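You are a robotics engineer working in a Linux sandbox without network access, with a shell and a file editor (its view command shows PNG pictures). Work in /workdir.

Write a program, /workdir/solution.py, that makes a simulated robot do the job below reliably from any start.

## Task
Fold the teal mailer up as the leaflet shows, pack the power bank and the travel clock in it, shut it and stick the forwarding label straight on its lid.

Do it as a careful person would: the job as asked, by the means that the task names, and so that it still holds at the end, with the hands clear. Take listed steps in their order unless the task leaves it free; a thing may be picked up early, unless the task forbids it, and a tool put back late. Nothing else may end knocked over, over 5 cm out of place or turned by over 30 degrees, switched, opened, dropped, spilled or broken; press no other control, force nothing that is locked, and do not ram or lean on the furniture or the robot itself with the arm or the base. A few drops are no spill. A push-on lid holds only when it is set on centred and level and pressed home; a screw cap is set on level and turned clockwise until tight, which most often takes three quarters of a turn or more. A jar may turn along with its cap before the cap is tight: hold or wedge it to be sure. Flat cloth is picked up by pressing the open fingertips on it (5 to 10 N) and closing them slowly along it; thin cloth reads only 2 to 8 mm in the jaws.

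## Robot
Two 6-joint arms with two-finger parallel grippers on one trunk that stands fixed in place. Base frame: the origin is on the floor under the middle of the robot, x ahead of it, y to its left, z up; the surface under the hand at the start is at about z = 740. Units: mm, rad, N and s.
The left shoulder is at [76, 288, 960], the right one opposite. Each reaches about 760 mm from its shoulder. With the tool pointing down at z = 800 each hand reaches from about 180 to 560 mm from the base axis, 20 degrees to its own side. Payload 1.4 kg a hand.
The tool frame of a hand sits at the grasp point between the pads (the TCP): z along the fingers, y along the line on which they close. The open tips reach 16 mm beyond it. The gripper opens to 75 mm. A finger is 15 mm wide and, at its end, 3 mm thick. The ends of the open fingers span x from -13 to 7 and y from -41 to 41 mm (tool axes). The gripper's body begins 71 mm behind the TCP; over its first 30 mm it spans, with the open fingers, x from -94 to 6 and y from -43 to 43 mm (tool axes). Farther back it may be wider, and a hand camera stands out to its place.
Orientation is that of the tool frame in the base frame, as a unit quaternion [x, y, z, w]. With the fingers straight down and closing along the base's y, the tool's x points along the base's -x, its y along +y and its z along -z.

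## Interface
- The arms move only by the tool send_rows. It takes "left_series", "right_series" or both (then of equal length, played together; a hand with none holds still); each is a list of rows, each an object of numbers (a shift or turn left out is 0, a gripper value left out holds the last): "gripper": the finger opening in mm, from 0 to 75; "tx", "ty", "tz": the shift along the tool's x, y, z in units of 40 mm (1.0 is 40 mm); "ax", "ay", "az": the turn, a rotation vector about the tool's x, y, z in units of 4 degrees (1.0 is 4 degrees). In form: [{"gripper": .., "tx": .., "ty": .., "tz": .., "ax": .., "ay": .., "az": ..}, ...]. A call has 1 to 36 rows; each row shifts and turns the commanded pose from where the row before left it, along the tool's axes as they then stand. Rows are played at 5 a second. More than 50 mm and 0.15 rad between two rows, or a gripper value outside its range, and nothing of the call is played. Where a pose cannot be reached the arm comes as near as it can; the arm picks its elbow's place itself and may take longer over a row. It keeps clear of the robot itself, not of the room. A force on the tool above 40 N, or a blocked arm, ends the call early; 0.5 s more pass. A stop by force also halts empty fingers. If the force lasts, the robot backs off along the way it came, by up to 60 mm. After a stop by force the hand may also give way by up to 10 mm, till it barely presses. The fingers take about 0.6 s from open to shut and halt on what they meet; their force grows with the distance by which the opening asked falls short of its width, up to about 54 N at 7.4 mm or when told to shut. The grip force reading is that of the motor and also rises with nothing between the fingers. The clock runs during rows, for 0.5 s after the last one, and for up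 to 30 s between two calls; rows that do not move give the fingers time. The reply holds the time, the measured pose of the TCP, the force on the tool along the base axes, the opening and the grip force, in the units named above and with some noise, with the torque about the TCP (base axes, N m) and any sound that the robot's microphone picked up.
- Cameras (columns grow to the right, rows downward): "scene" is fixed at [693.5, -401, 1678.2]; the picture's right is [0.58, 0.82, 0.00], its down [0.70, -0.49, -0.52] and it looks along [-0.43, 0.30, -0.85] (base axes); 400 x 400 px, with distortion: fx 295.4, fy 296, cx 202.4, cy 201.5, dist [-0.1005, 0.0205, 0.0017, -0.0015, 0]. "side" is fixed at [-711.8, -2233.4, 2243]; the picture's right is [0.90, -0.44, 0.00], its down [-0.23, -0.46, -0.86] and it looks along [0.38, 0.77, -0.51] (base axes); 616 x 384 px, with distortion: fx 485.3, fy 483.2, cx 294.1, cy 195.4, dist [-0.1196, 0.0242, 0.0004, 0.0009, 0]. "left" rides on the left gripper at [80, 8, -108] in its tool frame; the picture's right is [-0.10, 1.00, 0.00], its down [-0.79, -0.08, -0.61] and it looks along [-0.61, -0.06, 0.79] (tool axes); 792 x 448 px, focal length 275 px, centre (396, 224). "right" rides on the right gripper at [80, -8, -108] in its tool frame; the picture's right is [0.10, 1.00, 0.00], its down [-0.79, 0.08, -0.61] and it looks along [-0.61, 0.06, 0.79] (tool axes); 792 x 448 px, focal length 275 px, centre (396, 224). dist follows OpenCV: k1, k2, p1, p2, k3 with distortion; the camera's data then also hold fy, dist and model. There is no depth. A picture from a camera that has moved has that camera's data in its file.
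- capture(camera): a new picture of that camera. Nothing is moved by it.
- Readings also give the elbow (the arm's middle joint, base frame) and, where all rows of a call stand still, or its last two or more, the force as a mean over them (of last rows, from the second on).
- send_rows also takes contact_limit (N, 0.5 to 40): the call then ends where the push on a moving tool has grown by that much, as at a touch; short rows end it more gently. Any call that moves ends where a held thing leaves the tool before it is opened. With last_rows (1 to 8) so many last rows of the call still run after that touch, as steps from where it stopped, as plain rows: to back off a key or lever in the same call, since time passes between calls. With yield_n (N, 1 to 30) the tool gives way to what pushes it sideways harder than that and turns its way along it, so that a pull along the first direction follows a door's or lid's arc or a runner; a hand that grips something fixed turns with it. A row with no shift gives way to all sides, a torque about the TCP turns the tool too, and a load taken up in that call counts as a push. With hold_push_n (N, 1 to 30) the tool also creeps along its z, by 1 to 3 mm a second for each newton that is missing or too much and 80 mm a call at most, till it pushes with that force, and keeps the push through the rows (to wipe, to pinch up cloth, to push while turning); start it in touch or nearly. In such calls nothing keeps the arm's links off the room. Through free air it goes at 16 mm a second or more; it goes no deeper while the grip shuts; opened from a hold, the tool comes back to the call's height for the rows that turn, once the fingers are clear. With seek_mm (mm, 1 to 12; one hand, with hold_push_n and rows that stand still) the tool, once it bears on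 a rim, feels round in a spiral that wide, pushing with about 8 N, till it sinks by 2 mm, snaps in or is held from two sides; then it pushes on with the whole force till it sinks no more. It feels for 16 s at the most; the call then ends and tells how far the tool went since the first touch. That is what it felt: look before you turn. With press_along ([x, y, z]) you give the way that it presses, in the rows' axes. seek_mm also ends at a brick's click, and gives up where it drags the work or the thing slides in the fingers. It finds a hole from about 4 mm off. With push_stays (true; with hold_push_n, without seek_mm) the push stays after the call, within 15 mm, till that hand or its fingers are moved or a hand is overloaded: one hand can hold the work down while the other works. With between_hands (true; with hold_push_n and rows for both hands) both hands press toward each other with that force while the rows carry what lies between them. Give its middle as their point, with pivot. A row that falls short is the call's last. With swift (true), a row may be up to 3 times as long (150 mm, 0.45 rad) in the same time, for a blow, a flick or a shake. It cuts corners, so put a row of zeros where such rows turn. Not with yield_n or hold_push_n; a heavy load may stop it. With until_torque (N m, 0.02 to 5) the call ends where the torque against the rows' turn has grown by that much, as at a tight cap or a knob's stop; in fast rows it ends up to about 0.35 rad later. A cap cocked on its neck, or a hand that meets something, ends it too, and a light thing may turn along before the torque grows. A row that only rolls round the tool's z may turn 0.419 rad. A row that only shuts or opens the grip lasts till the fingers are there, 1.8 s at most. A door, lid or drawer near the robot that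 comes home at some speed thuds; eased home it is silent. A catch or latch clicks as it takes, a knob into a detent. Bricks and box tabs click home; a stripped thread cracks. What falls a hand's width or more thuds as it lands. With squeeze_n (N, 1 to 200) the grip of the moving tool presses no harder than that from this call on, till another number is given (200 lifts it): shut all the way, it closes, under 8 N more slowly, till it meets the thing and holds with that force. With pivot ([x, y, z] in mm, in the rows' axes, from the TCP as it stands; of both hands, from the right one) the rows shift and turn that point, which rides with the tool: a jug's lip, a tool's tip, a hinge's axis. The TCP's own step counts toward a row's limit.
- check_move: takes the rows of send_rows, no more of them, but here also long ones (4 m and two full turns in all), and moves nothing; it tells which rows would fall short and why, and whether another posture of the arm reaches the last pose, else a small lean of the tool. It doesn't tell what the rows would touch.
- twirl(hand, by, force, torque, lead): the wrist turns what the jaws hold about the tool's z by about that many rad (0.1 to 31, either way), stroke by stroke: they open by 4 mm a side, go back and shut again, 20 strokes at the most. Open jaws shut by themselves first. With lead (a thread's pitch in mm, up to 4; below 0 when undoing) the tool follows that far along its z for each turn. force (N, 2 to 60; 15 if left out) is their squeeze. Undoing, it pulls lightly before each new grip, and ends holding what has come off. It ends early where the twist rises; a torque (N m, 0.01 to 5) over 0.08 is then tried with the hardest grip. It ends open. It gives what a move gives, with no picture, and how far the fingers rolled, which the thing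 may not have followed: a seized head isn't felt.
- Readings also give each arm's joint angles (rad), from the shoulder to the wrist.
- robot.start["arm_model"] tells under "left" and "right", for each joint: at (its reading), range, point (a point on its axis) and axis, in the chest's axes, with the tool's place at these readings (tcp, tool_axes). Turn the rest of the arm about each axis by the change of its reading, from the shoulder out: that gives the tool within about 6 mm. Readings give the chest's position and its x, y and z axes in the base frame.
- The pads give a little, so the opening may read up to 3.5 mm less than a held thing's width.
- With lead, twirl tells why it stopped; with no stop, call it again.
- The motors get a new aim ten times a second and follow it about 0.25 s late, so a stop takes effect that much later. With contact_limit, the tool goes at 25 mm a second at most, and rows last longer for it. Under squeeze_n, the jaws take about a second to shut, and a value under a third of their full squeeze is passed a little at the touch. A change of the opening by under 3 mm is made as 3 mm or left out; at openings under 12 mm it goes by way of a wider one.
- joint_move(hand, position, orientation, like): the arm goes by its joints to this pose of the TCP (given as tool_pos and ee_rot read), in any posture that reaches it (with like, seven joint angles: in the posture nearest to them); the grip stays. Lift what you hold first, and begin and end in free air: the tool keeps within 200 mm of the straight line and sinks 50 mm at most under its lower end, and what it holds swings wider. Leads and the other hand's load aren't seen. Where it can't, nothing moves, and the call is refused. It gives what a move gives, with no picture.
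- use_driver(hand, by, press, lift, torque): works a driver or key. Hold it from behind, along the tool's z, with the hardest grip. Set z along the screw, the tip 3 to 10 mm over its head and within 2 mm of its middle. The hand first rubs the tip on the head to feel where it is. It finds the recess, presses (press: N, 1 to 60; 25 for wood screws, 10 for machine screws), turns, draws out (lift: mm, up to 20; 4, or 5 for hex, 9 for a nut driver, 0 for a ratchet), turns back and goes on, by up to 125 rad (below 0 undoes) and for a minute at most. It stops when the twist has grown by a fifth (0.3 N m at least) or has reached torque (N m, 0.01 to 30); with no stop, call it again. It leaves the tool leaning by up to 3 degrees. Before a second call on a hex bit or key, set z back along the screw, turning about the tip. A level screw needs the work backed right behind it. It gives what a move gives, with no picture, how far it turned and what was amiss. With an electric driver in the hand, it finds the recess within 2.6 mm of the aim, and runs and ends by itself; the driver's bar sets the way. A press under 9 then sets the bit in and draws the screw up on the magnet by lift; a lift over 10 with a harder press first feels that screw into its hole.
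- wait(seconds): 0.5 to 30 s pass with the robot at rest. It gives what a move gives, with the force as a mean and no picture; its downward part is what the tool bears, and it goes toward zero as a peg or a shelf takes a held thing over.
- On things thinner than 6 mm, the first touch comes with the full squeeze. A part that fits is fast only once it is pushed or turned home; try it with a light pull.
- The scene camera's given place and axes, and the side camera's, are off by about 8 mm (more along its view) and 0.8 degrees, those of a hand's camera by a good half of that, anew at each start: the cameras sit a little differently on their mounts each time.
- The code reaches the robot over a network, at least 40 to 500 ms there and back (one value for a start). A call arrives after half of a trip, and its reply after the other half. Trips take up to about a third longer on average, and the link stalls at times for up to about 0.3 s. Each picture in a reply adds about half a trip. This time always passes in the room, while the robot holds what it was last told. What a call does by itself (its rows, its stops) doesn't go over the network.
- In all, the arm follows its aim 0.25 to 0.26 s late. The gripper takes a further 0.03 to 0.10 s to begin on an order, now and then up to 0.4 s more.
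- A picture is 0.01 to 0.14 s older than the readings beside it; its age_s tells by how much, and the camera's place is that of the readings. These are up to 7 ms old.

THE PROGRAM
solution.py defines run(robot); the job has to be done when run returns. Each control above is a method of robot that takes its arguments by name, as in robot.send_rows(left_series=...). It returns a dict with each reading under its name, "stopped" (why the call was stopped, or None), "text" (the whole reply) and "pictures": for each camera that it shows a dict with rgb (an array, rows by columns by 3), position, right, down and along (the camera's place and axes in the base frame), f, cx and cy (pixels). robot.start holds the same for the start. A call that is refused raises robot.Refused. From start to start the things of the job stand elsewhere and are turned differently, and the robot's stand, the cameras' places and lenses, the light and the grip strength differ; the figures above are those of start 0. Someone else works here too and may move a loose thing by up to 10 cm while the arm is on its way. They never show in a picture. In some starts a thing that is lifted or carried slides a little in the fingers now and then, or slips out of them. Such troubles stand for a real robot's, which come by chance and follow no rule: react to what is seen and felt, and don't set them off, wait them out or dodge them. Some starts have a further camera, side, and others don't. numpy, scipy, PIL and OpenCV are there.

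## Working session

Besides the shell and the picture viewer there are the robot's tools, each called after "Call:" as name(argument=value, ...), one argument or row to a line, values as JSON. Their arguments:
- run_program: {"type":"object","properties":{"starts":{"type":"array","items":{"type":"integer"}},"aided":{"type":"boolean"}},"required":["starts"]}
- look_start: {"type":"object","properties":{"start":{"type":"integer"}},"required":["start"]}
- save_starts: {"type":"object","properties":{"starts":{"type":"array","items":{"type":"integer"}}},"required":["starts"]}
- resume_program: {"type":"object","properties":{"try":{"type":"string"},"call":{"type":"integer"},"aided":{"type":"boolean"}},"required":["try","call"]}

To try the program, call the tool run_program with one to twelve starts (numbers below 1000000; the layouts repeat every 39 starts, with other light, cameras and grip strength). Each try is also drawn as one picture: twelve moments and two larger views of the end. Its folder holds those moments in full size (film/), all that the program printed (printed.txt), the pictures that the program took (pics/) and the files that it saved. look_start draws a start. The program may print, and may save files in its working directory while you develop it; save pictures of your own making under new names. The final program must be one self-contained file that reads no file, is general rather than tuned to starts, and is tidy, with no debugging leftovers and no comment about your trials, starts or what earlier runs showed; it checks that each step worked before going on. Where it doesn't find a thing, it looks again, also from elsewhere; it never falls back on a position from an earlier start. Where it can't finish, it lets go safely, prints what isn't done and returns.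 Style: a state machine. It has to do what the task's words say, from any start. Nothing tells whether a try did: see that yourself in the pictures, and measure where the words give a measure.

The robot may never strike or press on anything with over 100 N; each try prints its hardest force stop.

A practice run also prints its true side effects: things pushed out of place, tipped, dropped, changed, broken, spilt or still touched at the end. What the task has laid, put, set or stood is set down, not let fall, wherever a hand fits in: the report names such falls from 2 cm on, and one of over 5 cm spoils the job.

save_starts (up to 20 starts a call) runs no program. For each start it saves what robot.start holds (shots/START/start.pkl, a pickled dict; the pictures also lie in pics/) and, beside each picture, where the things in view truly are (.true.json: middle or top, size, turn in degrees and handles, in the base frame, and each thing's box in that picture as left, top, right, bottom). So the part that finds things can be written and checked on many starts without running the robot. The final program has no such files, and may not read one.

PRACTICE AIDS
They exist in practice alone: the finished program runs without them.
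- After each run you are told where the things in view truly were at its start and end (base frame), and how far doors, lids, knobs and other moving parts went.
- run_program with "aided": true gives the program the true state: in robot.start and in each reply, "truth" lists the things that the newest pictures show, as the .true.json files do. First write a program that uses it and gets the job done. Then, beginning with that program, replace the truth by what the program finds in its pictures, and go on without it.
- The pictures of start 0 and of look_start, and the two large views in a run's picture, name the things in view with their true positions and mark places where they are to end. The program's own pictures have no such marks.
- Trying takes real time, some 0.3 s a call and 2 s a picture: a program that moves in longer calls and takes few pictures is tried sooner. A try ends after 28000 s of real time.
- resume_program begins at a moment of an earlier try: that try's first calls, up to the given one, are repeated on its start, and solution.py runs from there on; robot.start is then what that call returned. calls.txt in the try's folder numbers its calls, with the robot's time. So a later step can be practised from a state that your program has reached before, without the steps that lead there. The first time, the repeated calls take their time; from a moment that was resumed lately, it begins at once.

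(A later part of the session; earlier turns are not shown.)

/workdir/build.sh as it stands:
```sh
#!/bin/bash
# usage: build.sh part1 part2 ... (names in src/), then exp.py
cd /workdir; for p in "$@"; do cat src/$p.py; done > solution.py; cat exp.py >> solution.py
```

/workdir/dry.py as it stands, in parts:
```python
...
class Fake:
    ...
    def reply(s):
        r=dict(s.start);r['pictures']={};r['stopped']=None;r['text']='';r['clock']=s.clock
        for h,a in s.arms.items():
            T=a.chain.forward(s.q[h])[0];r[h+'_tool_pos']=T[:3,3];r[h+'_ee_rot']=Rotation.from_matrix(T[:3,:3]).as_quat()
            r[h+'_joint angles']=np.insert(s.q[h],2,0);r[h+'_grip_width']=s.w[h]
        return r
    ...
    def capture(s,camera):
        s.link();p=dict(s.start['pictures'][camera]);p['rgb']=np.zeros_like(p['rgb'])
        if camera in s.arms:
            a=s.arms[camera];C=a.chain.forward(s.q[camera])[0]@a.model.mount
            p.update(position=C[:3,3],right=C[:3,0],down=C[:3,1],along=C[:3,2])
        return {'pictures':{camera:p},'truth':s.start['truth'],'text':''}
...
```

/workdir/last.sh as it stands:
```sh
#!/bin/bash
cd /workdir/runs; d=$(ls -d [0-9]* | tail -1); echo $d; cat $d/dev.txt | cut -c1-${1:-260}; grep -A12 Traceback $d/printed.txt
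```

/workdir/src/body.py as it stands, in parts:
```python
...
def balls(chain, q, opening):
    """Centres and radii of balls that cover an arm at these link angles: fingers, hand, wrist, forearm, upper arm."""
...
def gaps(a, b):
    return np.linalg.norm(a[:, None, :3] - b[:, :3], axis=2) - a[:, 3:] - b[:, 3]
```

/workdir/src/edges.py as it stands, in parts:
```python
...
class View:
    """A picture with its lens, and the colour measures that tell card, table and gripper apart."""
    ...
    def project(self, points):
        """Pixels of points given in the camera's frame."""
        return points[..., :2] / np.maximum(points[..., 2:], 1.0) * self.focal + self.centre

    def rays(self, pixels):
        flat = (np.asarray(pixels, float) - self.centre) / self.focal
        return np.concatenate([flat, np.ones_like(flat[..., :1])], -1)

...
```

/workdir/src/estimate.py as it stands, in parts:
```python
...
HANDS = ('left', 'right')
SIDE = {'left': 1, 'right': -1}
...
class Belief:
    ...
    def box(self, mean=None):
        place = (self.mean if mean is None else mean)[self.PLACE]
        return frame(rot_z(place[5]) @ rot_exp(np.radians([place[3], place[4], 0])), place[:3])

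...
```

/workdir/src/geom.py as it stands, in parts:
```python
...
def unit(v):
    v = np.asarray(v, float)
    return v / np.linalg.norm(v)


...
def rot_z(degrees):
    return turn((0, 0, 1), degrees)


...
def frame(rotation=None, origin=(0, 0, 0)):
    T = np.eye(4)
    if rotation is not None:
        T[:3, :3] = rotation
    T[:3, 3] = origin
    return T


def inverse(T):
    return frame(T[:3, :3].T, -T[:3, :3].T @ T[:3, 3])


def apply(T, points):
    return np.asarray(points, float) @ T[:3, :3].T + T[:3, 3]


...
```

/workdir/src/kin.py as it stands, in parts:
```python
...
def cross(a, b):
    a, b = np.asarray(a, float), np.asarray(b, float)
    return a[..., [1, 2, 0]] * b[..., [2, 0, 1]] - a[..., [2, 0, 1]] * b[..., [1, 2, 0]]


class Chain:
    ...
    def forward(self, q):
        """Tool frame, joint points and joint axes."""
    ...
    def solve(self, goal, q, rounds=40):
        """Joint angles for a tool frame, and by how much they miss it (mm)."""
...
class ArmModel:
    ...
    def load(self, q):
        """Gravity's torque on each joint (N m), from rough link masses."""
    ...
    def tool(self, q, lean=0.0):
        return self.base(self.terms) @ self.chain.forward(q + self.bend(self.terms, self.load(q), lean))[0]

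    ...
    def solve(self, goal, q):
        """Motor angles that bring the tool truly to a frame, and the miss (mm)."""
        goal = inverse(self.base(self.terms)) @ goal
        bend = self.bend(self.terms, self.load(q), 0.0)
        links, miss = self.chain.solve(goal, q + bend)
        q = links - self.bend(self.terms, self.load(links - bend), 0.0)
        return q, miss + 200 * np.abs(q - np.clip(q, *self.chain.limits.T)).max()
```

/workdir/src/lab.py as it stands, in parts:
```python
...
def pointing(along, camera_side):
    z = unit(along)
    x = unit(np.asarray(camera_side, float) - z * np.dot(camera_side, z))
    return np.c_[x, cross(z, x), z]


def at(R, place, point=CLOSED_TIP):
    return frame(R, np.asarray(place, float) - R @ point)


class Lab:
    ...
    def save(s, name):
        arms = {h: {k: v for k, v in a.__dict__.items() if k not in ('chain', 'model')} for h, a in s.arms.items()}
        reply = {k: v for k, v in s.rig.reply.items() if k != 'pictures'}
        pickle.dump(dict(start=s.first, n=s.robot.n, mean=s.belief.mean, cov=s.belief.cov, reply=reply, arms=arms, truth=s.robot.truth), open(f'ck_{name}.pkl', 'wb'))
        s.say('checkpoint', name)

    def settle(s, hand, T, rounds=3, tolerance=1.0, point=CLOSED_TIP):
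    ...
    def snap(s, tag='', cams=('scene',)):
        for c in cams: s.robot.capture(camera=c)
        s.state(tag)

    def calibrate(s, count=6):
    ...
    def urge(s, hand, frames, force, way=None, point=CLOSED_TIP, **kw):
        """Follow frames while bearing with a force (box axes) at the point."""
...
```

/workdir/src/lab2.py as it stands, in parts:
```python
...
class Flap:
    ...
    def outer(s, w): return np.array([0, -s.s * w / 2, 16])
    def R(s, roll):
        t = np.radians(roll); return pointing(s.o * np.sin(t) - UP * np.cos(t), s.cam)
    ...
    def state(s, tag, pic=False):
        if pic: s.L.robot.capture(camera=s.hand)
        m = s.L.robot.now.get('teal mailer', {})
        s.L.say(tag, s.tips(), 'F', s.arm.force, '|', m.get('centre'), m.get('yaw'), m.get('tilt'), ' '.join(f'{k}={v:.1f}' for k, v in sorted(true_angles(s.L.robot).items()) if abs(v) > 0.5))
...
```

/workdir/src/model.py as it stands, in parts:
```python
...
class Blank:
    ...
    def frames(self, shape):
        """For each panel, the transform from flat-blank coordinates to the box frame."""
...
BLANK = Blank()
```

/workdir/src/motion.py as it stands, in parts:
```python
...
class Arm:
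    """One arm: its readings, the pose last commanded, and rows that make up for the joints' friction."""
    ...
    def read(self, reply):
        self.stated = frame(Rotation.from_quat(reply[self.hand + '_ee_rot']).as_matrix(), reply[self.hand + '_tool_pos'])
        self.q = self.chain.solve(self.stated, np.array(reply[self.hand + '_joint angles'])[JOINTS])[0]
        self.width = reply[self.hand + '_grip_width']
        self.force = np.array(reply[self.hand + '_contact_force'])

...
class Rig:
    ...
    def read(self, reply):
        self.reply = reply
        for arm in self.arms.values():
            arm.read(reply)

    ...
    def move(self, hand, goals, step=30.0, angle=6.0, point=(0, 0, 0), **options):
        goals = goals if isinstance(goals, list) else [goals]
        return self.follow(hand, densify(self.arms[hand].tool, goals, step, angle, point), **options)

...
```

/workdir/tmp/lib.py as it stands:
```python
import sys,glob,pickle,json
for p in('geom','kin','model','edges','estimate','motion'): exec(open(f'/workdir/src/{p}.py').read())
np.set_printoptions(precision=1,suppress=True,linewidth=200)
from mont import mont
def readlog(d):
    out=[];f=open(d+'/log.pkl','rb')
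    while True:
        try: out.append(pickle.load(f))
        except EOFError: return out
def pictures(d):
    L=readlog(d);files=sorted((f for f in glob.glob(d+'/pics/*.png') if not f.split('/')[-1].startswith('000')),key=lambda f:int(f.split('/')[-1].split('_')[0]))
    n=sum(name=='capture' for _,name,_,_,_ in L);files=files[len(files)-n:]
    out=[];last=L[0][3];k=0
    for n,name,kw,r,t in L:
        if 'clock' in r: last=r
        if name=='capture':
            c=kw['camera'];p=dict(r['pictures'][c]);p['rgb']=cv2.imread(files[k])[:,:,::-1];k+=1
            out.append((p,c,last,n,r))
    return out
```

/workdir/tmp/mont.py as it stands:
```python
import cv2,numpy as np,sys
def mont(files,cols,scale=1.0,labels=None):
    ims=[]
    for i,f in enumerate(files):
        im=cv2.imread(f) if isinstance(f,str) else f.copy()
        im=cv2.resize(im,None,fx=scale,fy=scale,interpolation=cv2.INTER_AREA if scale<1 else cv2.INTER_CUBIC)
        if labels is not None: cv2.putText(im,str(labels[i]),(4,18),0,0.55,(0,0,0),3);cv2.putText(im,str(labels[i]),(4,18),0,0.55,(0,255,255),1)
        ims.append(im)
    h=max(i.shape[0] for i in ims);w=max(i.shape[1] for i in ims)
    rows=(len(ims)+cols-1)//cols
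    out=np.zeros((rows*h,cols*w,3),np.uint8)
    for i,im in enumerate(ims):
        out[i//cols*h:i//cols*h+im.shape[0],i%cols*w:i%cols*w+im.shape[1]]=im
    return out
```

```bash
cd /workdir
cat > tmp/plan.py <<'EOF'
import sys;sys.path.insert(0,'/workdir/tmp')
from lib import *
exec(open('/workdir/src/body.py').read())
exec(open('/workdir/src/lab.py').read().split('class Lab')[0])
st=pickle.load(open('/workdir/shots/3/start.pkl','rb'));ARMS={h:Arm(h,st) for h in HANDS}
UP=np.array([0,0,1.]);X=np.array([1.,0,0]);Y=np.array([0,1.,0])
LIM=ARMS['left'].chain.limits
def ik(hand,T):
    """vectorised closed form; returns q and margin in degrees (negative: out of reach)"""
    T=np.asarray(T);R=T[...,:3,:3];W=T[...,:3,3]+R@np.array([-43.9,0,-166.])-[60,300*SIDE[hand],960]
    h=np.arctan2(W[...,1],W[...,0]);rad=np.stack([np.cos(h),np.sin(h),0*h],-1);lat=np.stack([-np.sin(h),np.cos(h),0*h],-1)
    z=R[...,2];zr=(z*rad).sum(-1);zl=(z*lat).sum(-1);phi=np.arctan2(zr,z[...,2])%(2*np.pi);j5=np.arccos(np.clip(-zl,-1,1))
    r=np.hypot(W[...,0],W[...,1])-20-74.1*np.sin(phi);u=W[...,2]-74.1*np.cos(phi);d=np.hypot(r,u);L1,L2=264,np.hypot(60,244.9);off=np.arctan2(60,244.9)
    c=(d*d-L1*L1-L2*L2)/(2*L1*L2);e=np.arccos(np.clip(c,-1,1));j3=e+off;j2=np.arctan2(r,u)-np.arctan2(L2*np.sin(e),L1+L2*np.cos(e));j4=phi-j2-j3
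    x0=np.cos(phi)[...,None]*rad-np.sin(phi)[...,None]*UP
    j6=-np.arctan2((cross(x0,R[...,0])*z).sum(-1),(x0*R[...,0]).sum(-1))
    q=np.stack([-h,j2,j3,j4,j5,j6],-1);m=np.degrees(np.minimum(q-LIM[:,0],LIM[:,1]-q));m[...,2]=np.minimum(m[...,2],(L1+L2-d-10)*.5);m[...,4]-=6
    return q,m.min(-1)
MAPS=[]
for i in range(BLANK.count):
    im=np.ones((700,700),'u1');cv2.fillPoly(im,[np.round((BLANK.outlines[i]+(350,280))*16).astype('i4')],0,shift=4);MAPS.append(cv2.distanceTransform(im,cv2.DIST_L2,5))
MAPS=np.array(MAPS)
def shape(**kw):
    s=np.zeros(BLANK.count)
    for k,v in kw.items():
        for n in ([k] if k in BLANK.index else [k+'L',k+'R']): s[BLANK.index[n]]=v
    return s
def panel_gaps(b,box,sh):
    F=box@BLANK.frames(sh);p=np.einsum('kji,knj->kni',F[:,:3,:3],b[None,:,:3]-F[:,None,:3,3])
    c=np.clip(np.round(p[...,:2]+(350,280)),0,699).astype(int);d=MAPS[np.arange(BLANK.count)[:,None],c[...,1],c[...,0]]
    return np.hypot(d,p[...,2])-b[:,3]-1.4
def boxat(x,y,yaw): return frame(rot_z(yaw),[x,y,741.4])
def nm(i): return 'tip' if i%18<7 and i<36 else 'fin' if i<36 else 'palm' if i<48 else 'cyl' if i<53 else 'cam' if i<60 else 'wrist' if i<65 else 'arm'
def check(hand,box,T,w,sh,other=None,first=36):
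    q,m=ik(hand,box@T);b=balls(ARMS[hand].chain,q,w);o=dict(joint=m)
    o['table']=(b[first:,2]-b[first:,3]).min()-740
    root=np.r_[10:18,28:36];o['table']=min(o['table'],(b[root,2]-b[root,3]).min()-740+4)
    g=panel_gaps(b[first:],box,sh);k,i=np.unravel_index(g.argmin(),g.shape);o['card']=g.min();o['what']=BLANK.names[k]+'/'+nm(i+first)
    s=b[:66];o['stand']=(np.hypot(np.maximum(s[:,0]-110,0),np.maximum(s[:,2]-895,0))-s[:,3]).min()
    if other is not None: o['other']=gaps(b,other).min()
    o['q']=np.degrees(q);o['b']=b
    return o
def show(o): return ' '.join(f'{k} {v:.0f}' if np.ndim(v)==0 and not isinstance(v,str) else f'{v}' for k,v in o.items() if k!='b')
if __name__=='__main__':
    rng=np.random.default_rng(0)
    for h in HANDS:
        for _ in range(4):
            q=rng.uniform([-1,0,.8,-1,.3,-2],[1,1,2,1.4,2.8,2]);print(np.degrees(ik(h,ARMS[h].chain.forward(q)[0])[0]-q))
EOF
python3 tmp/plan.py
```

```text
[ 0.   0.1 -0.1  0.  -0.  -0. ]
[ 0.  0. -0. -0.  0. -0.]
[ 0.   0.1 -0.  -0.  -0.   0. ]
[ 0.   0.1 -0.1  0.   0.  -0. ]
[-26.4  -0.    0.1  -0.1 -50.8 -68.9]
[-43.1  -0.    0.1  -0.1  -4.9  87. ]
[  3.3   0.    0.   -0.1 -18.1  81.7]
[-21.6  -0.    0.1  -0.1  80.5 -56.5]
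```

```bash
cd /workdir && python3 - <<'EOF'
s=open('tmp/plan.py').read()
s=s.replace("    q=np.stack([-h,j2,j3,j4,j5,j6],-1);m=np.degrees(np.minimum(q-LIM[:,0],LIM[:,1]-q))","    sg=SIDE[hand];LIM=ARMS[hand].chain.limits;q=np.stack([-h*sg,j2,j3,j4,np.pi/2+sg*(j5-np.pi/2),sg*j6],-1);m=np.degrees(np.minimum(q-LIM[:,0],LIM[:,1]-q))")
open('tmp/plan.py','w').write(s)
EOF
python3 tmp/plan.py | tail -4
cat > tmp/p1.py <<'EOF'
from plan import *
# back wall by wing grip: search over box pose and grip direction
def wing_pose(side,th,lam,wg,gam,s=128,depth=22):
    sh=shape(back=th,lid=lam,front=88);sh[BLANK.index['wing'+side]]=wg;k=1 if side=='R' else -1
    F=BLANK.frames(sh)[BLANK.index['wing'+side]];g=np.radians(gam)
    along=np.array([-k*np.cos(g),-np.sin(g),0]);R=pointing(along,(0,-1,0))
    return F@at(R,np.array([k*130,56.5+s,0])+depth*along),sh
path=[(0,0,32),(20,0,25),(45,0,15),(70,0,5),(90,0,0),(120,0,-5),(145,0,-8),(158,-12,-8),(170,-35,-8)]
for x,y in((370,0),(370,60),(400,60),(400,120)):
  for yaw in(-90,-105,-120,-135,-150):
    best=None
    for gam in(-15,0,15,30,45):
        os=[check('right',boxat(x,y,yaw),wing_pose('R',*p,gam)[0],3,wing_pose('R',*p,gam)[1]) for p in path]
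        v={k:min(o[k] for o in os) for k in('joint','table','card','stand')};sc=min(v['joint'],v['table']/2,v['card']+5)
        if best is None or sc>best[0]: best=(sc,gam,v,[int(o['joint']) for o in os])
    print(x,y,yaw,'gam',best[1],show(best[2]),best[3])
EOF
cd tmp; python3 p1.py
```

```text
[-0.1 -0.   0.1 -0.1  0.  -0. ]
[-0.  -0.   0.1 -0.1 -0.  -0. ]
[-0.1  0.   0.  -0.1 -0.  -0. ]
[-0.  -0.   0.1 -0.1  0.   0. ]
370 0 -90 gam 15 joint -40 table 17 card 36 stand 60 [-40, -8, 13, 8, 7, 9, 12, 11, 12]
370 0 -105 gam 30 joint -31 table 4 card 34 stand -18 [-30, 2, 23, 24, 29, 11, -17, -29, -6]
370 0 -120 gam 30 joint -14 table -2 card 44 stand -25 [18, 23, 26, 31, 22, 4, -6, -13, -4]
370 0 -135 gam 30 joint 7 table -2 card 44 stand -31 [19, 25, 31, 17, 10, 6, 13, 15, 12]
370 0 -150 gam 30 joint 5 table -2 card 45 stand -31 [21, 22, 9, 4, 6, 19, 18, 17, 24]
370 60 -90 gam 0 joint -1 table -5 card 6 stand 79 [0, 21, 14, 6, 2, 1, 5, 3, 3]
370 60 -105 gam 30 joint -27 table 3 card 38 stand -16 [-27, 7, 24, 28, 36, 17, -1, -9, 4]
370 60 -120 gam 30 joint 7 table -2 card 44 stand -25 [19, 24, 30, 37, 25, 13, 11, 7, 12]
370 60 -135 gam 30 joint 17 table -2 card 45 stand -31 [20, 29, 29, 20, 16, 19, 28, 29, 26]
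370 60 -150 gam 15 joint 1 table 12 card 36 stand -31 [17, 9, 1, 1, 6, 20, 22, 21, 25]
400 60 -90 gam 0 joint -16 table -5 card 6 stand 111 [-16, 17, 14, 5, 2, 0, 4, 4, 2]
400 60 -105 gam 15 joint -19 table 12 card 36 stand 10 [-3, 23, 22, 20, 24, 19, -12, -19, -9]
400 60 -120 gam 30 joint 7 table -2 card 44 stand -15 [12, 24, 30, 38, 32, 17, 11, 7, 14]
400 60 -135 gam 30 joint 21 table -2 card 45 stand -25 [20, 29, 37, 26, 21, 21, 28, 30, 27]
400 60 -150 gam 15 joint 6 table 12 card 36 stand -31 [24, 16, 8, 6, 9, 21, 25, 24, 21]
400 120 -90 gam 0 joint -18 table -5 card 6 stand 106 [-18, 14, 20, 13, 10, 9, 5, 1, 2]
400 120 -105 gam 15 joint -8 table 12 card 36 stand 17 [-2, 26, 27, 28, 32, 21, -3, -8, -1]
400 120 -120 gam 30 joint 18 table -2 card 44 stand -12 [18, 27, 35, 45, 38, 28, 23, 20, 25]
400 120 -135 gam 15 joint 11 table 12 card 36 stand -38 [38, 38, 26, 19, 19, 17, 13, 11, 11]
400 120 -150 gam 15 joint 15 table 12 card 36 stand -31 [19, 17, 14, 16, 21, 31, 25, 24, 29]
```

```bash
cd /workdir && cat > tmp/stand.py <<'EOF'
from lib import *
ims=[]
for s in (5,9,13,16):
    st=pickle.load(open(f'/workdir/shots/{s}/start.pkl','rb'));v=View(st['pictures']['scene']);im=cv2.resize((255*(v.rgb[:,:,::-1]/255.)**.6).astype('u1'),None,fx=1.5,fy=1.5,interpolation=cv2.INTER_CUBIC)
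    for x,z,c in((110,893,(0,0,255)),(160,893,(0,255,0)),(110,800,(255,0,0))):
        for y in range(-450,451,50):
            p=(v.project(apply(inverse(v.stated),[x,y,z]))+.5)*1.5;cv2.circle(im,tuple(map(int,p)),2,c,-1)
    ims.append(im);print(v.stated[:3,3])
cv2.imwrite('/workdir/tmp/a.png',mont(ims,2,1,list('abcd')))
EOF
cd tmp; python3 stand.py
```

```text
[ 858.  -498.2 1484. ]
[  426.2 -1093.9  1530.4]
[ 441.2 -686.1 1439.7]
[ 271.9 -603.4 1661.3]
```

View /workdir/tmp/a.png

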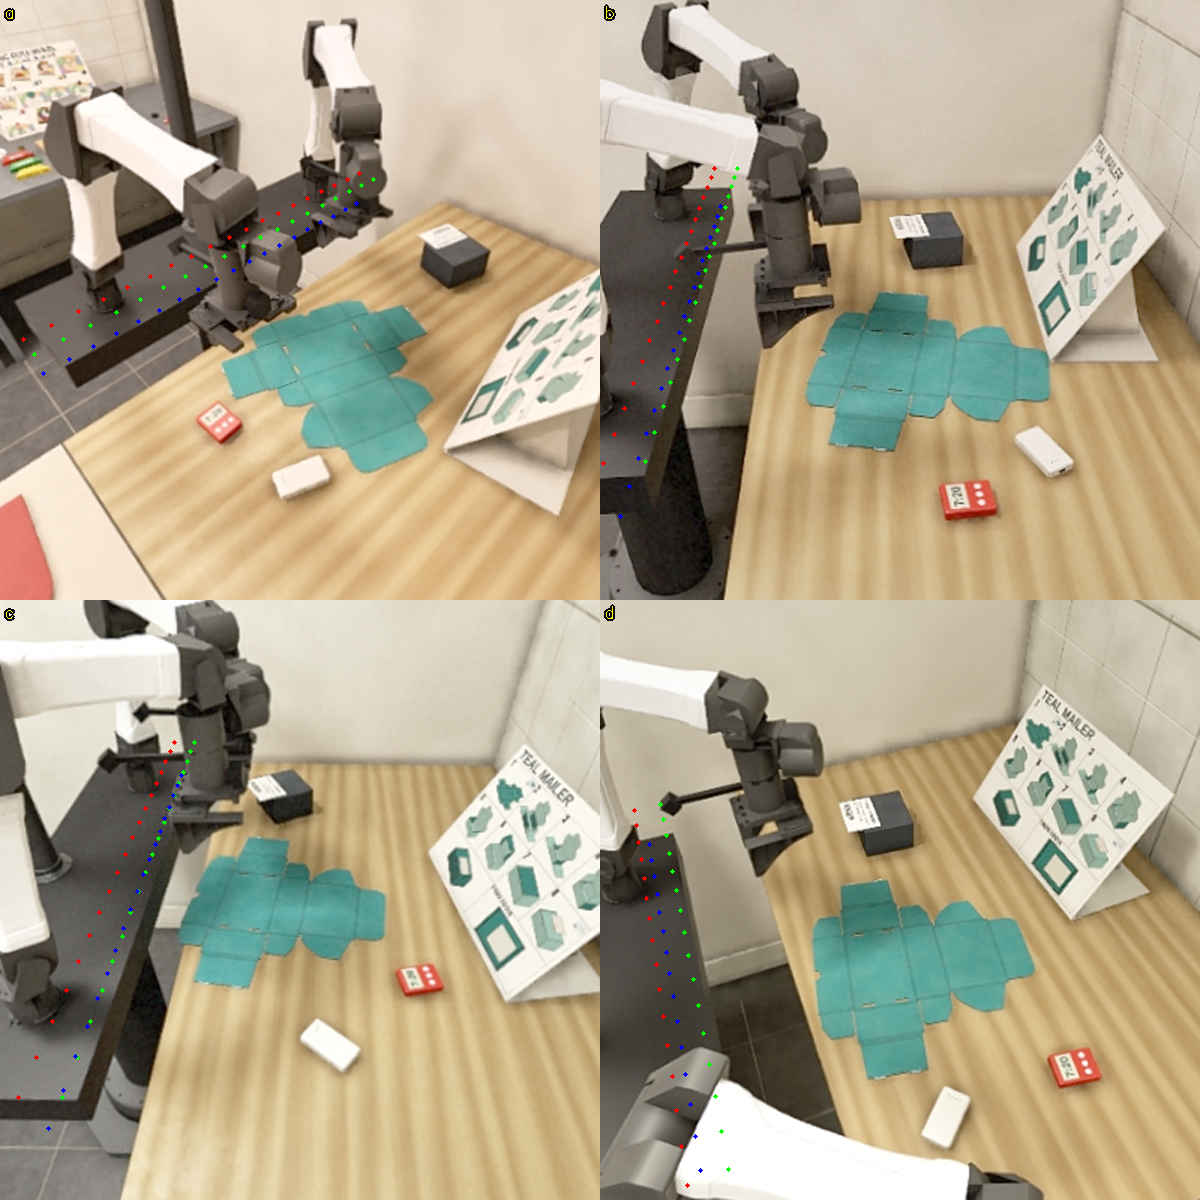

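```bash
cd /workdir/tmp && cat > t10.py <<'EOF'
from lib import *
def tri(obs):
    A=np.zeros((3,3));b=np.zeros(3)
    for s,px in obs:
        v=View(pickle.load(open(f'/workdir/shots/{s}/start.pkl','rb'))['pictures']['scene']);d=unit(v.stated[:3,:3]@v.rays(np.array(px)/1.5-.5));M=np.eye(3)-np.outer(d,d);A+=M;b+=M@v.stated[:3,3]
    return np.linalg.solve(A,b)
print(tri([(5,(66,362)),(9,(45,474)),(13,(95,500))]),tri([(5,(76,387)),(9,(51,511)),(13,(93,519))]))
EOF
python3 t10.py
```

```text
[ 153.2 -416.8  832.2] [ 139.7 -415.8  759.2]
```

```bash
cd /workdir && cd tmp && sed -i 's/s\[:,0\]-110/s[:,0]-156/; s/s\[:,2\]-895/s[:,2]-850/' plan.py && python3 - <<'EOF'
s=open('p1.py').read()
s=s[:s.index('for x,y in')]+'''
for x,y in((400,0),(400,60),(400,120),(440,0),(440,60),(440,120),(480,0),(480,60)):
  for yaw in(-105,-115,-125,-135,-150):
    best=None
    for gam in(0,10,20,30):
        os=[check('right',boxat(x,y,yaw),wing_pose('R',*p,gam)[0],3,wing_pose('R',*p,gam)[1]) for p in path]
        v={k:min(o[k] for o in os) for k in('joint','table','card','stand')};sc=min(v['joint'],v['table']+5,v['card']+5,v['stand'])
        if best is None or sc>best[0]: best=(sc,gam,v,[int(o['joint']) for o in os])
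    if best[0]>-5: print(x,y,yaw,'gam',best[1],show(best[2]),best[3])
'''
open('p1.py','w').write(s)
EOF
python3 p1.py
```

```text
400 0 -125 gam 30 joint -2 table -2 card 44 stand -3 [19, 23, 28, 35, 24, 8, 3, -2, 4]
400 60 -125 gam 30 joint 14 table -2 card 44 stand -3 [19, 25, 33, 38, 27, 18, 18, 14, 18]
400 120 -115 gam 20 joint -1 table 7 card 44 stand 3 [23, 29, 34, 39, 35, 23, 3, 0, 4]
400 120 -125 gam 30 joint 21 table -2 card 44 stand -3 [20, 29, 39, 42, 34, 29, 29, 27, 30]
440 0 -125 gam 30 joint 1 table -2 card 45 stand 14 [2, 23, 28, 35, 33, 15, 6, 0, 9]
440 0 -135 gam 30 joint 16 table -2 card 45 stand 8 [19, 25, 33, 33, 24, 15, 18, 15, 17]
440 0 -150 gam 30 joint 18 table -2 card 44 stand 4 [22, 33, 25, 18, 17, 23, 27, 25, 32]
440 60 -125 gam 30 joint 13 table -2 card 45 stand 15 [12, 25, 33, 42, 36, 24, 18, 14, 20]
440 60 -135 gam 30 joint 21 table -2 card 45 stand 8 [20, 29, 40, 35, 29, 26, 31, 29, 30]
440 60 -150 gam 30 joint 24 table -2 card 45 stand 4 [27, 36, 26, 23, 26, 37, 24, 23, 31]
440 120 -115 gam 20 joint 3 table 7 card 44 stand 12 [2, 28, 33, 37, 44, 29, 7, 3, 9]
440 120 -125 gam 20 joint 10 table 7 card 44 stand 8 [27, 35, 42, 43, 35, 27, 12, 9, 12]
440 120 -135 gam 30 joint 24 table -2 card 45 stand 8 [23, 34, 47, 41, 37, 39, 38, 37, 42]
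440 120 -150 gam 30 joint 22 table -2 card 44 stand 4 [34, 37, 31, 31, 36, 39, 23, 22, 29]
480 0 -135 gam 30 joint 16 table -2 card 45 stand 27 [19, 26, 34, 43, 33, 22, 19, 16, 21]
480 0 -150 gam 20 joint 18 table 7 card 44 stand 7 [31, 39, 27, 19, 17, 21, 19, 17, 17]
480 60 -125 gam 20 joint 2 table 7 card 44 stand 14 [17, 29, 35, 39, 38, 26, 5, 1, 6]
480 60 -135 gam 20 joint 10 table 7 card 44 stand 14 [27, 36, 44, 37, 30, 25, 12, 10, 12]
480 60 -150 gam 20 joint 25 table 7 card 44 stand 7 [37, 38, 28, 24, 25, 33, 31, 30, 30]
```

```bash
cd /workdir && cat > exp.py <<'EOF'

def run(robot):
    L = Lab(robot); rig = L.rig; hand = 'right'; arm = L.arms[hand]
    L.robot.capture(camera='scene')
    L.calibrate(); L.save('cal')
    B = L.belief.box()
    def pose(z, dx=0, tw=0): return frame(None, [dx, 0, 0]) @ B @ frame(rot_z(tw), (20, 0, 0)) @ at(pointing((0, 0, -1), (1, 0, 0)), (0, 0, z))
    rig.move(hand, [pose(80), pose(8)], opening=75, rest=2); L.settle(hand, pose(8))
    for press in (6, 15):
        L.urge(hand, [pose(z) for z in (2, 0, 0, 0)], np.outer([0, .3, .6, 1], [0, 0, -press]), rest=2); L.snap(f'held {press}')
        for tw in (-20, -40, -20, 0, 20, 0):
            T = arm.tool; now = np.degrees(np.arctan2(*(B[:3, :3].T @ T[:3, 0])[1::-1]))
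            L.urge(hand, [pose(0, 0, t) for t in np.linspace(now, tw, 6)[1:]], [0, 0, -press], rest=2)
            L.state(f'twist {tw} is {np.degrees(np.arctan2(*(B[:3, :3].T @ arm.tool[:3, 0])[1::-1])):.1f} tq {rig.reply[hand + "_torque"]}')
        for a, b in ((0, 50), (50, 0)):
            L.urge(hand, [pose(0, d) for d in np.linspace(a, b, 6)[1:]], [0, 0, -press], rest=2); L.state(f'shift {b}')
    rig.move(hand, pose(60)); L.snap('end')
EOF
./build.sh geom kin model edges estimate motion body dev lab lab2 && echo built
```

```text
built
```

Call:
run_program(
  starts=[17],
  aided=true,
)

```text
start 17: the program crashed; ended at 66 s after 29 calls; force stops 0; side effects: none; picture: runs/025_start17/film.png
truly, at the start (base frame, mm): teal mailer middle [340.0, 125.0, 741.0], turned -151.0 degrees; power bank middle [374.0, -309.0, 748.0], turned 52.0 degrees; teal mailer inside top [342.0, 121.0, 743.0], turned -151.0 degrees; travel clock middle [254.0, -141.0, 749.0], turned -82.0 degrees; forwarding label middle [368.0, 493.0, 815.0], turned -123.0 degrees; teal mailer right back ear middle [285.0, -4.0, 741.0], turned to 0.0 degrees (shut 90.0, open 0.0); teal mailer right lid wing middle [336.0, -77.0, 741.0], turned to 0.0 degrees (shut 90.0, open 0.0); teal mailer right wall top middle [204.0, 51.0, 741.0], turned to -0.0 degrees (shut 90.0, open 0.0); teal mailer right outer wall middle [235.0, 67.0, 741.0], turned to -0.0 degrees (shut 90.0, open 0.0); teal mailer right inner wall middle [174.0, 34.0, 741.0], turned to -0.0 degrees (shut 90.0, open 0.0); teal mailer front wall middle [298.0, 202.0, 741.0], turned to 0.0 degrees (shut 90.0, open 0.0); teal mailer back wall middle [382.0, 47.0, 741.0], turned to -0.0 degrees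 (shut 90.0, open 0.0); teal mailer lid middle [424.0, -29.0, 741.0], turned to 0.0 degrees (shut 90.0, open 0.0); teal mailer left front ear middle [395.0, 253.0, 741.0], turned to -0.0 degrees (shut 90.0, open 0.0); teal mailer tuck flap middle [463.0, -101.0, 741.0], turned to 0.0 degrees (shut 90.0, open 0.0); teal mailer right front ear middle [202.0, 148.0, 741.0], turned to -0.0 degrees (shut 90.0, open 0.0)
truly, at the end (base frame, mm): teal mailer middle [340.0, 125.0, 741.0], turned -151.0 degrees; power bank middle [374.0, -309.0, 748.0], turned 52.0 degrees; teal mailer inside top [342.0, 121.0, 743.0], turned -151.0 degrees; travel clock middle [254.0, -141.0, 749.0], turned -82.0 degrees; forwarding label middle [368.0, 493.0, 815.0], turned -123.0 degrees; teal mailer front wall middle [298.0, 202.0, 741.0], turned to 0.0 degrees (shut 90.0, open 0.0); teal mailer right front ear middle [202.0, 148.0, 741.0], turned to -0.0 degrees (shut 90.0, open 0.0); teal mailer left front ear middle [395.0, 253.0, 741.0], turned to -0.0 degrees (shut 90.0, open 0.0); label feeder middle [408.0, 466.0, 777.0], turned -123.0 degrees; teal mailer right outer wall middle [235.0, 67.0, 741.0], turned to -0.0 degrees (shut 90.0, open 0.0); teal mailer left outer wall middle [446.0, 182.0, 741.0], turned to -0.0 degrees (shut 90.0, open 0.0); teal mailer right lid wing middle [336.0, -77.0, 741.0], turned to 0.0 degrees (shut 90.0, open 0.0); teal mailer right wall top middle [204.0, 51.0, 741.0], turned to -0.0 degrees (shut 90.0, open 0.0); teal mailer left wall top middle [476.0, 199.0, 741.0], turned to 0.0 degrees (shut 90.0, open 0.0); teal mailer right inner wall middle [174.0, 34.0, 741.0], turned to -0.0 degrees (shut 90.0, open 0.0); teal mailer left inner wall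 middle [506.0, 215.0, 741.0], turned to 0.0 degrees (shut 90.0, open 0.0)
truly, parts that move: teal mailer right back ear turns from 90 (shut) to 0 (open) degrees: 0 at the start, 0 to 0 on the way, 0 at the end; teal mailer right lid wing turns from 90 (shut) to 0 (open) degrees: 0 at the start, 0 to 0 on the way, 0 at the end; teal mailer right wall top turns from 90 (shut) to 0 (open) degrees: -0 at the start, -0 to -0 on the way, -0 at the end; teal mailer right outer wall turns from 90 (shut) to 0 (open) degrees: -0 at the start, -0 to -0 on the way, -0 at the end; teal mailer right inner wall turns from 90 (shut) to 0 (open) degrees: -0 at the start, -0 to -0 on the way, -0 at the end; teal mailer front wall turns from 90 (shut) to 0 (open) degrees: 0 at the start, 0 to 0 on the way, 0 at the end; teal mailer back wall turns from 90 (shut) to 0 (open) degrees: -0 at the start, -0 to -0 on the way, -0 at the end; teal mailer lid turns from 90 (shut) to 0 (open) degrees: 0 at the start, 0 to 0 on the way, 0 at the end
Traceback (most recent call last):
  File "solution.py", line 908, in run
    rig.move(hand, [pose(80), pose(8)], opening=75, rest=2); L.settle(hand, pose(8))
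    ~~~~~~~~^^^^^^^^^^^^^^^^^^^^^^^^^^^^^^^^^^^^^^^^^^^^^^^
  File "solution.py", line 694, in move
    return self.follow(hand, densify(self.arms[hand].tool, goals, step, angle, point), **options)
           ~~~~~~~~~~~^^^^^^^^^^^^^^^^^^^^^^^^^^^^^^^^^^^^^^^^^^^^^^^^^^^^^^^^^^^^^^^^^^^^^^^^^^^
  File "solution.py", line 690, in follow
    return self.play({hand: arm.commands(arm.joint_path(frames))}, {hand: opening}, rest, **options)
                                         ~~~~~~~~~~~~~~^^^^^^^^
  File "solution.py", line 622, in joint_path
    raise Unreachable(f'the {self.hand} hand cannot reach {np.round(T[:3, 3])}')
<run_path>.Unreachable: the right hand cannot reach [323. 108. 837.]
```

```bash
cd /workdir && ./last.sh 250 | sed 's/array//g'
```

```text
025_start17
16 left tips True
29 right tips True
29 left 181 351 0.35 [ 342.9  123.4  741.4   -0.     0.  -150.9]
29 right 174 207 0.2 [ 337.4  116.3  741.4   -0.     0.  -152.2]
29 left 268 412 0.3 [ 340.6  116.3  741.4   -0.    -0.  -153.1]
29 right 351 408 0.35 [ 340.4  116.5  741.4   -0.    -0.  -153.1]
29 left 229 272 0.18 [ 340.2  116.9  741.4   -0.    -0.  -153.1]
29 right 176 215 0.19 [ 340.3  116.4  741.4   -0.    -0.  -153.1]
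29 left 218 304 0.26 [ 340.   116.6  741.4   -0.    -0.  -153.1]
29 right 215 324 0.36 [ 339.3  115.9  741.4   -0.    -0.  -153.3]
29 left 69 195 0.26 [ 339.   115.9  741.4   -0.    -0.  -153.2]
29 right 253 330 0.34 [ 339.9  117.   741.4   -0.    -0.  -153. ]
29 left 214 260 0.27 [ 340.6  116.8  741.4   -0.    -0.  -153.1]
29 right 210 361 0.41 [ 341.2  116.9  741.4   -0.    -0.  -152.9]
29 checkpoint cal
Traceback (most recent call last):
  File "solution.py", line 908, in run
    rig.move(hand, [pose(80), pose(8)], opening=75, rest=2); L.settle(hand, pose(8))
    ~~~~~~~~^^^^^^^^^^^^^^^^^^^^^^^^^^^^^^^^^^^^^^^^^^^^^^^
  File "solution.py", line 694, in move
    return self.follow(hand, densify(self.arms[hand].tool, goals, step, angle, point), **options)
           ~~~~~~~~~~~^^^^^^^^^^^^^^^^^^^^^^^^^^^^^^^^^^^^^^^^^^^^^^^^^^^^^^^^^^^^^^^^^^^^^^^^^^^
  File "solution.py", line 690, in follow
    return self.play({hand: arm.commands(arm.joint_path(frames))}, {hand: opening}, rest, **options)
```

```bash
cd /workdir && cat > exp.py <<'EOF'

def run(robot):
    L = Lab(robot, '/workdir/runs/025_start17/ck_cal.pkl'); rig = L.rig; hand = 'left'; arm = L.arms[hand]
    B = L.belief.box()
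    def pose(z, dx=0, tw=0): return frame(None, [dx, -dx * .75, 0]) @ B @ frame(rot_z(tw), (-10, -10, 0)) @ at(pointing((0, 0, -1), (0, -1, 0)), (0, 0, z))
    def twist(): return np.degrees(np.arctan2(*(B[:3, :3].T @ arm.tool[:3, 0])[1::-1])) + 90
    rig.move(hand, [pose(80), pose(8)], opening=75, rest=2); L.settle(hand, pose(8))
    for press in (6, 15):
        L.urge(hand, [pose(z) for z in (2, 0, 0, 0)], np.outer([0, .3, .6, 1], [0, 0, -press]), rest=2); L.snap(f'held {press}')
        for tw in (20, 40, 20, 0):
            L.urge(hand, [pose(0, 0, t) for t in np.linspace(twist(), tw, 6)[1:]], [0, 0, -press], rest=2)
            L.state(f'twist {tw} is {twist():.1f} tq {rig.reply[hand + "_torque"]}')
        for a, b in ((0, 50), (50, 0)):
            L.urge(hand, [pose(0, d) for d in np.linspace(a, b, 6)[1:]], [0, 0, -press], rest=2); L.state(f'shift {b}')
    rig.move(hand, pose(60)); L.snap('end')
EOF
./build.sh geom kin model edges estimate motion body dev lab lab2 && python3 dry.py | tail -1
```

```text
dry ok, clock 36
```

Call:
resume_program(
  try="025_start17",
  call=29,
  aided=true,
)

```text
start 17: the program ran to its end; ended at 111 s after 22 calls; force stops 0; side effects: none; picture: runs/026_start17/film.png
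truly, at the start (base frame, mm): teal mailer middle [340.0, 125.0, 741.0], turned -151.0 degrees; power bank middle [374.0, -309.0, 748.0], turned 52.0 degrees; teal mailer inside top [342.0, 121.0, 743.0], turned -151.0 degrees; travel clock middle [254.0, -141.0, 749.0], turned -82.0 degrees; forwarding label middle [368.0, 493.0, 815.0], turned -123.0 degrees; teal mailer right back ear middle [285.0, -4.0, 741.0], turned to 0.0 degrees (shut 90.0, open 0.0); teal mailer right lid wing middle [336.0, -77.0, 741.0], turned to 0.0 degrees (shut 90.0, open 0.0); teal mailer right wall top middle [204.0, 51.0, 741.0], turned to -0.0 degrees (shut 90.0, open 0.0); teal mailer right outer wall middle [235.0, 67.0, 741.0], turned to -0.0 degrees (shut 90.0, open 0.0); teal mailer right inner wall middle [174.0, 34.0, 741.0], turned to -0.0 degrees (shut 90.0, open 0.0); teal mailer front wall middle [298.0, 202.0, 741.0], turned to 0.0 degrees (shut 90.0, open 0.0); teal mailer back wall middle [382.0, 47.0, 741.0], turned to -0.0 degrees (shut 90.0, open 0.0); teal mailer lid middle [424.0, -29.0, 741.0], turned to 0.0 degrees (shut 90.0, open 0.0); teal mailer left front ear middle [395.0, 253.0, 741.0], turned to -0.0 degrees (shut 90.0, open 0.0); teal mailer tuck flap middle [463.0, -101.0, 741.0], turned to 0.0 degrees (shut 90.0, open 0.0); teal mailer right front ear middle [202.0, 148.0, 741.0], turned to -0.0 degrees (shut 90.0, open 0.0)
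truly, at the end (base frame, mm): teal mailer middle [345.0, 127.0, 741.0], turned -151.0 degrees; power bank middle [374.0, -309.0, 748.0], turned 52.0 degrees; teal mailer inside top [347.0, 124.0, 743.0], turned -151.0 degrees; travel clock middle [254.0, -141.0, 749.0], turned -82.0 degrees; forwarding label middle [368.0, 493.0, 815.0], turned -123.0 degrees; teal mailer front wall middle [302.0, 204.0, 742.0], turned to 0.1 degrees (shut 90.0, open 0.0); teal mailer back wall middle [388.0, 50.0, 742.0], turned to 0.0 degrees (shut 90.0, open 0.0); teal mailer left outer wall middle [449.0, 186.0, 742.0], turned to 0.0 degrees (shut 90.0, open 0.0); teal mailer right outer wall middle [240.0, 68.0, 742.0], turned to 0.0 degrees (shut 90.0, open 0.0); teal mailer left front ear middle [398.0, 257.0, 742.0], turned to 0.0 degrees (shut 90.0, open 0.0); teal mailer right front ear middle [206.0, 149.0, 742.0], turned to 0.0 degrees (shut 90.0, open 0.0); teal mailer left back ear middle [483.0, 106.0, 742.0], turned to 0.0 degrees (shut 90.0, open 0.0); teal mailer left wall top middle [480.0, 203.0, 742.0], turned to -0.0 degrees (shut 90.0, open 0.0); teal mailer right back ear middle [292.0, -2.0, 742.0], turned to 0.0 degrees (shut 90.0, open 0.0); teal mailer right wall top middle [210.0, 51.0, 742.0], turned to -0.0 degrees (shut 90.0, open 0.0); teal mailer left inner wall middle [509.0, 220.0, 742.0], turned to -0.0 degrees (shut 90.0, open 0.0)
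truly, parts that move: teal mailer right back ear turns from 90 (shut) to 0 (open) degrees: 0 at the start, 0 to 0 on the way, 0 at the end; teal mailer right lid wing turns from 90 (shut) to 0 (open) degrees: 0 at the start, 0 to 0 on the way, 0 at the end; teal mailer right wall top turns from 90 (shut) to 0 (open) degrees: -0 at the start, -0 to -0 on the way, -0 at the end; teal mailer right outer wall turns from 90 (shut) to 0 (open) degrees: -0 at the start, -0 to 0.1 on the way, 0 at the end; teal mailer right inner wall turns from 90 (shut) to 0 (open) degrees: -0 at the start, -0 to -0 on the way, -0 at the end; teal mailer front wall turns from 90 (shut) to 0 (open) degrees: 0 at the start, 0 to 0.1 on the way, 0.1 at the end; teal mailer back wall turns from 90 (shut) to 0 (open) degrees: -0 at the start, -0 to -0 on the way, 0 at the end; teal mailer lid turns from 90 (shut) to 0 (open) degrees: 0 at the start, 0 to 0 on the way, -0 at the end
```

```bash
cd /workdir && ./last.sh 250 | sed 's/array//g'
```

```text
026_start17
35 held 6 | tips [ -8.3 -10.5  -1.2] [317.8 347.  206.1] F [ 1.2 -1.7 10.1] [ 1.3  1.2 -1.6] | box [340.0, 125.0, 741.0] -151.0 0 
36 twist 20 is 18.7 tq [-0.09, -0.06, -0.17] | tips [-9.4 -9.8 -1.3] [317.7 347.1 206.2] F [-2.3  0.9  6.5] [ 0.5  0.9 -2. ] | box [341.0, 126.0, 741.0] -150.0 0 
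37 twist 40 is 38.9 tq [-0.21, -0.02, -0.11] | tips [ -6.1 -14.2  -1. ] [317.6 347.2 206.4] F [ 2.2 -0.9  5.7] [ 0.9  1.2 -1.5] | box [341.0, 126.0, 741.0] -150.0 0 
38 twist 20 is 21.3 tq [-0.09, 0.14, 0.18] | tips [-10.9  -8.8  -1. ] [317.6 347.2 206.5] F [ 3.7 -1.   6.1] [ 1.3  0.6 -0.7] | box [342.0, 125.0, 741.0] -150.0 0 
39 twist 0 is 1.1 tq [-0.04, 0.12, 0.22] | tips [-10.5  -0.2  -0.9] [317.5 347.2 206.7] F [ 4.8 -4.1  3.3] [-0.3  0.4 -1.3] | box [341.0, 126.0, 741.0] -151.0 0 
40 shift 50 | tips [-21.5  14.7  -0. ] [317.4 347.3 206.8] F [-6.7  3.9  8.8] [ 1.   0.8 -1.8] | box [353.0, 122.0, 741.0] -151.0 0 
41 shift 0 | tips [-13.8   3.3  -0. ] [317.4 347.4 206.9] F [ 4.5 -3.9  3.6] [ 0.6  0.2 -1.1] | box [346.0, 125.0, 741.0] -151.0 0 
43 held 15 | tips [-9.4 -5.8 -1.8] [317.3 347.5 207. ] F [ 1.6 -0.1 17.7] [ 1.2  0.2 -1.3] | box [345.0, 126.0, 741.0] -151.0 0 
44 twist 20 is 17.0 tq [-0.03, -0.04, -0.46] | tips [-9.9 -4.1 -1.8] [317.2 347.5 207.2] F [-1.9 -0.5 14.3] [ 0.7  0.6 -1. ] | box [345.0, 126.0, 741.0] -151.0 0 
45 twist 40 is 36.8 tq [-0.06, -0.01, -0.49] | tips [-9.3 -6.8 -1.9] [317.  347.4 207.2] F [ 2.8 -2.4 14.6] [ 0.7  1.2 -1.2] | box [345.0, 127.0, 741.0] -150.0 0 
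46 twist 20 is 22.6 tq [-0.07, -0.03, 0.35] | tips [ -9.2 -10.7  -1.5] [316.9 347.4 207.2] F [ 2.4 -0.5 11.5] [-0.1 -0.7 -2.1] | box [345.0, 127.0, 741.0] -150.0 0 
47 twist 0 is 2.3 tq [-0.06, 0.18, 0.38] | tips [-10.   -7.3  -1.3] [317.  347.5 207.3] F [ 4.1 -2.6 12.9] [ 0.9  0.6 -1.2] | box [345.0, 127.0, 741.0] -151.0 0 
48 shift 50 | tips [-10.6  -5.3   0.3] [316.9 347.6 207.4] F [-7.   3.  17.5] [ 0.9 -0.1 -1.7] | box [345.0, 127.0, 741.0] -151.0 0 
49 shift 0 | tips [-10.6  -8.7  -1.3] [316.9 347.6 207.5] F [ 3.3 -3.7 12. ] [ 2.   0.3 -2.1] | box [345.0, 127.0, 741.0] -151.0 0 
51 end | tips [-11.8  -7.2  59.1] [316.8 347.6 207.6] F [-0.6  1.1 -3.4] [ 0.  -0.2 -0.7] | box [345.0, 127.0, 741.0] -151.0 0 
```

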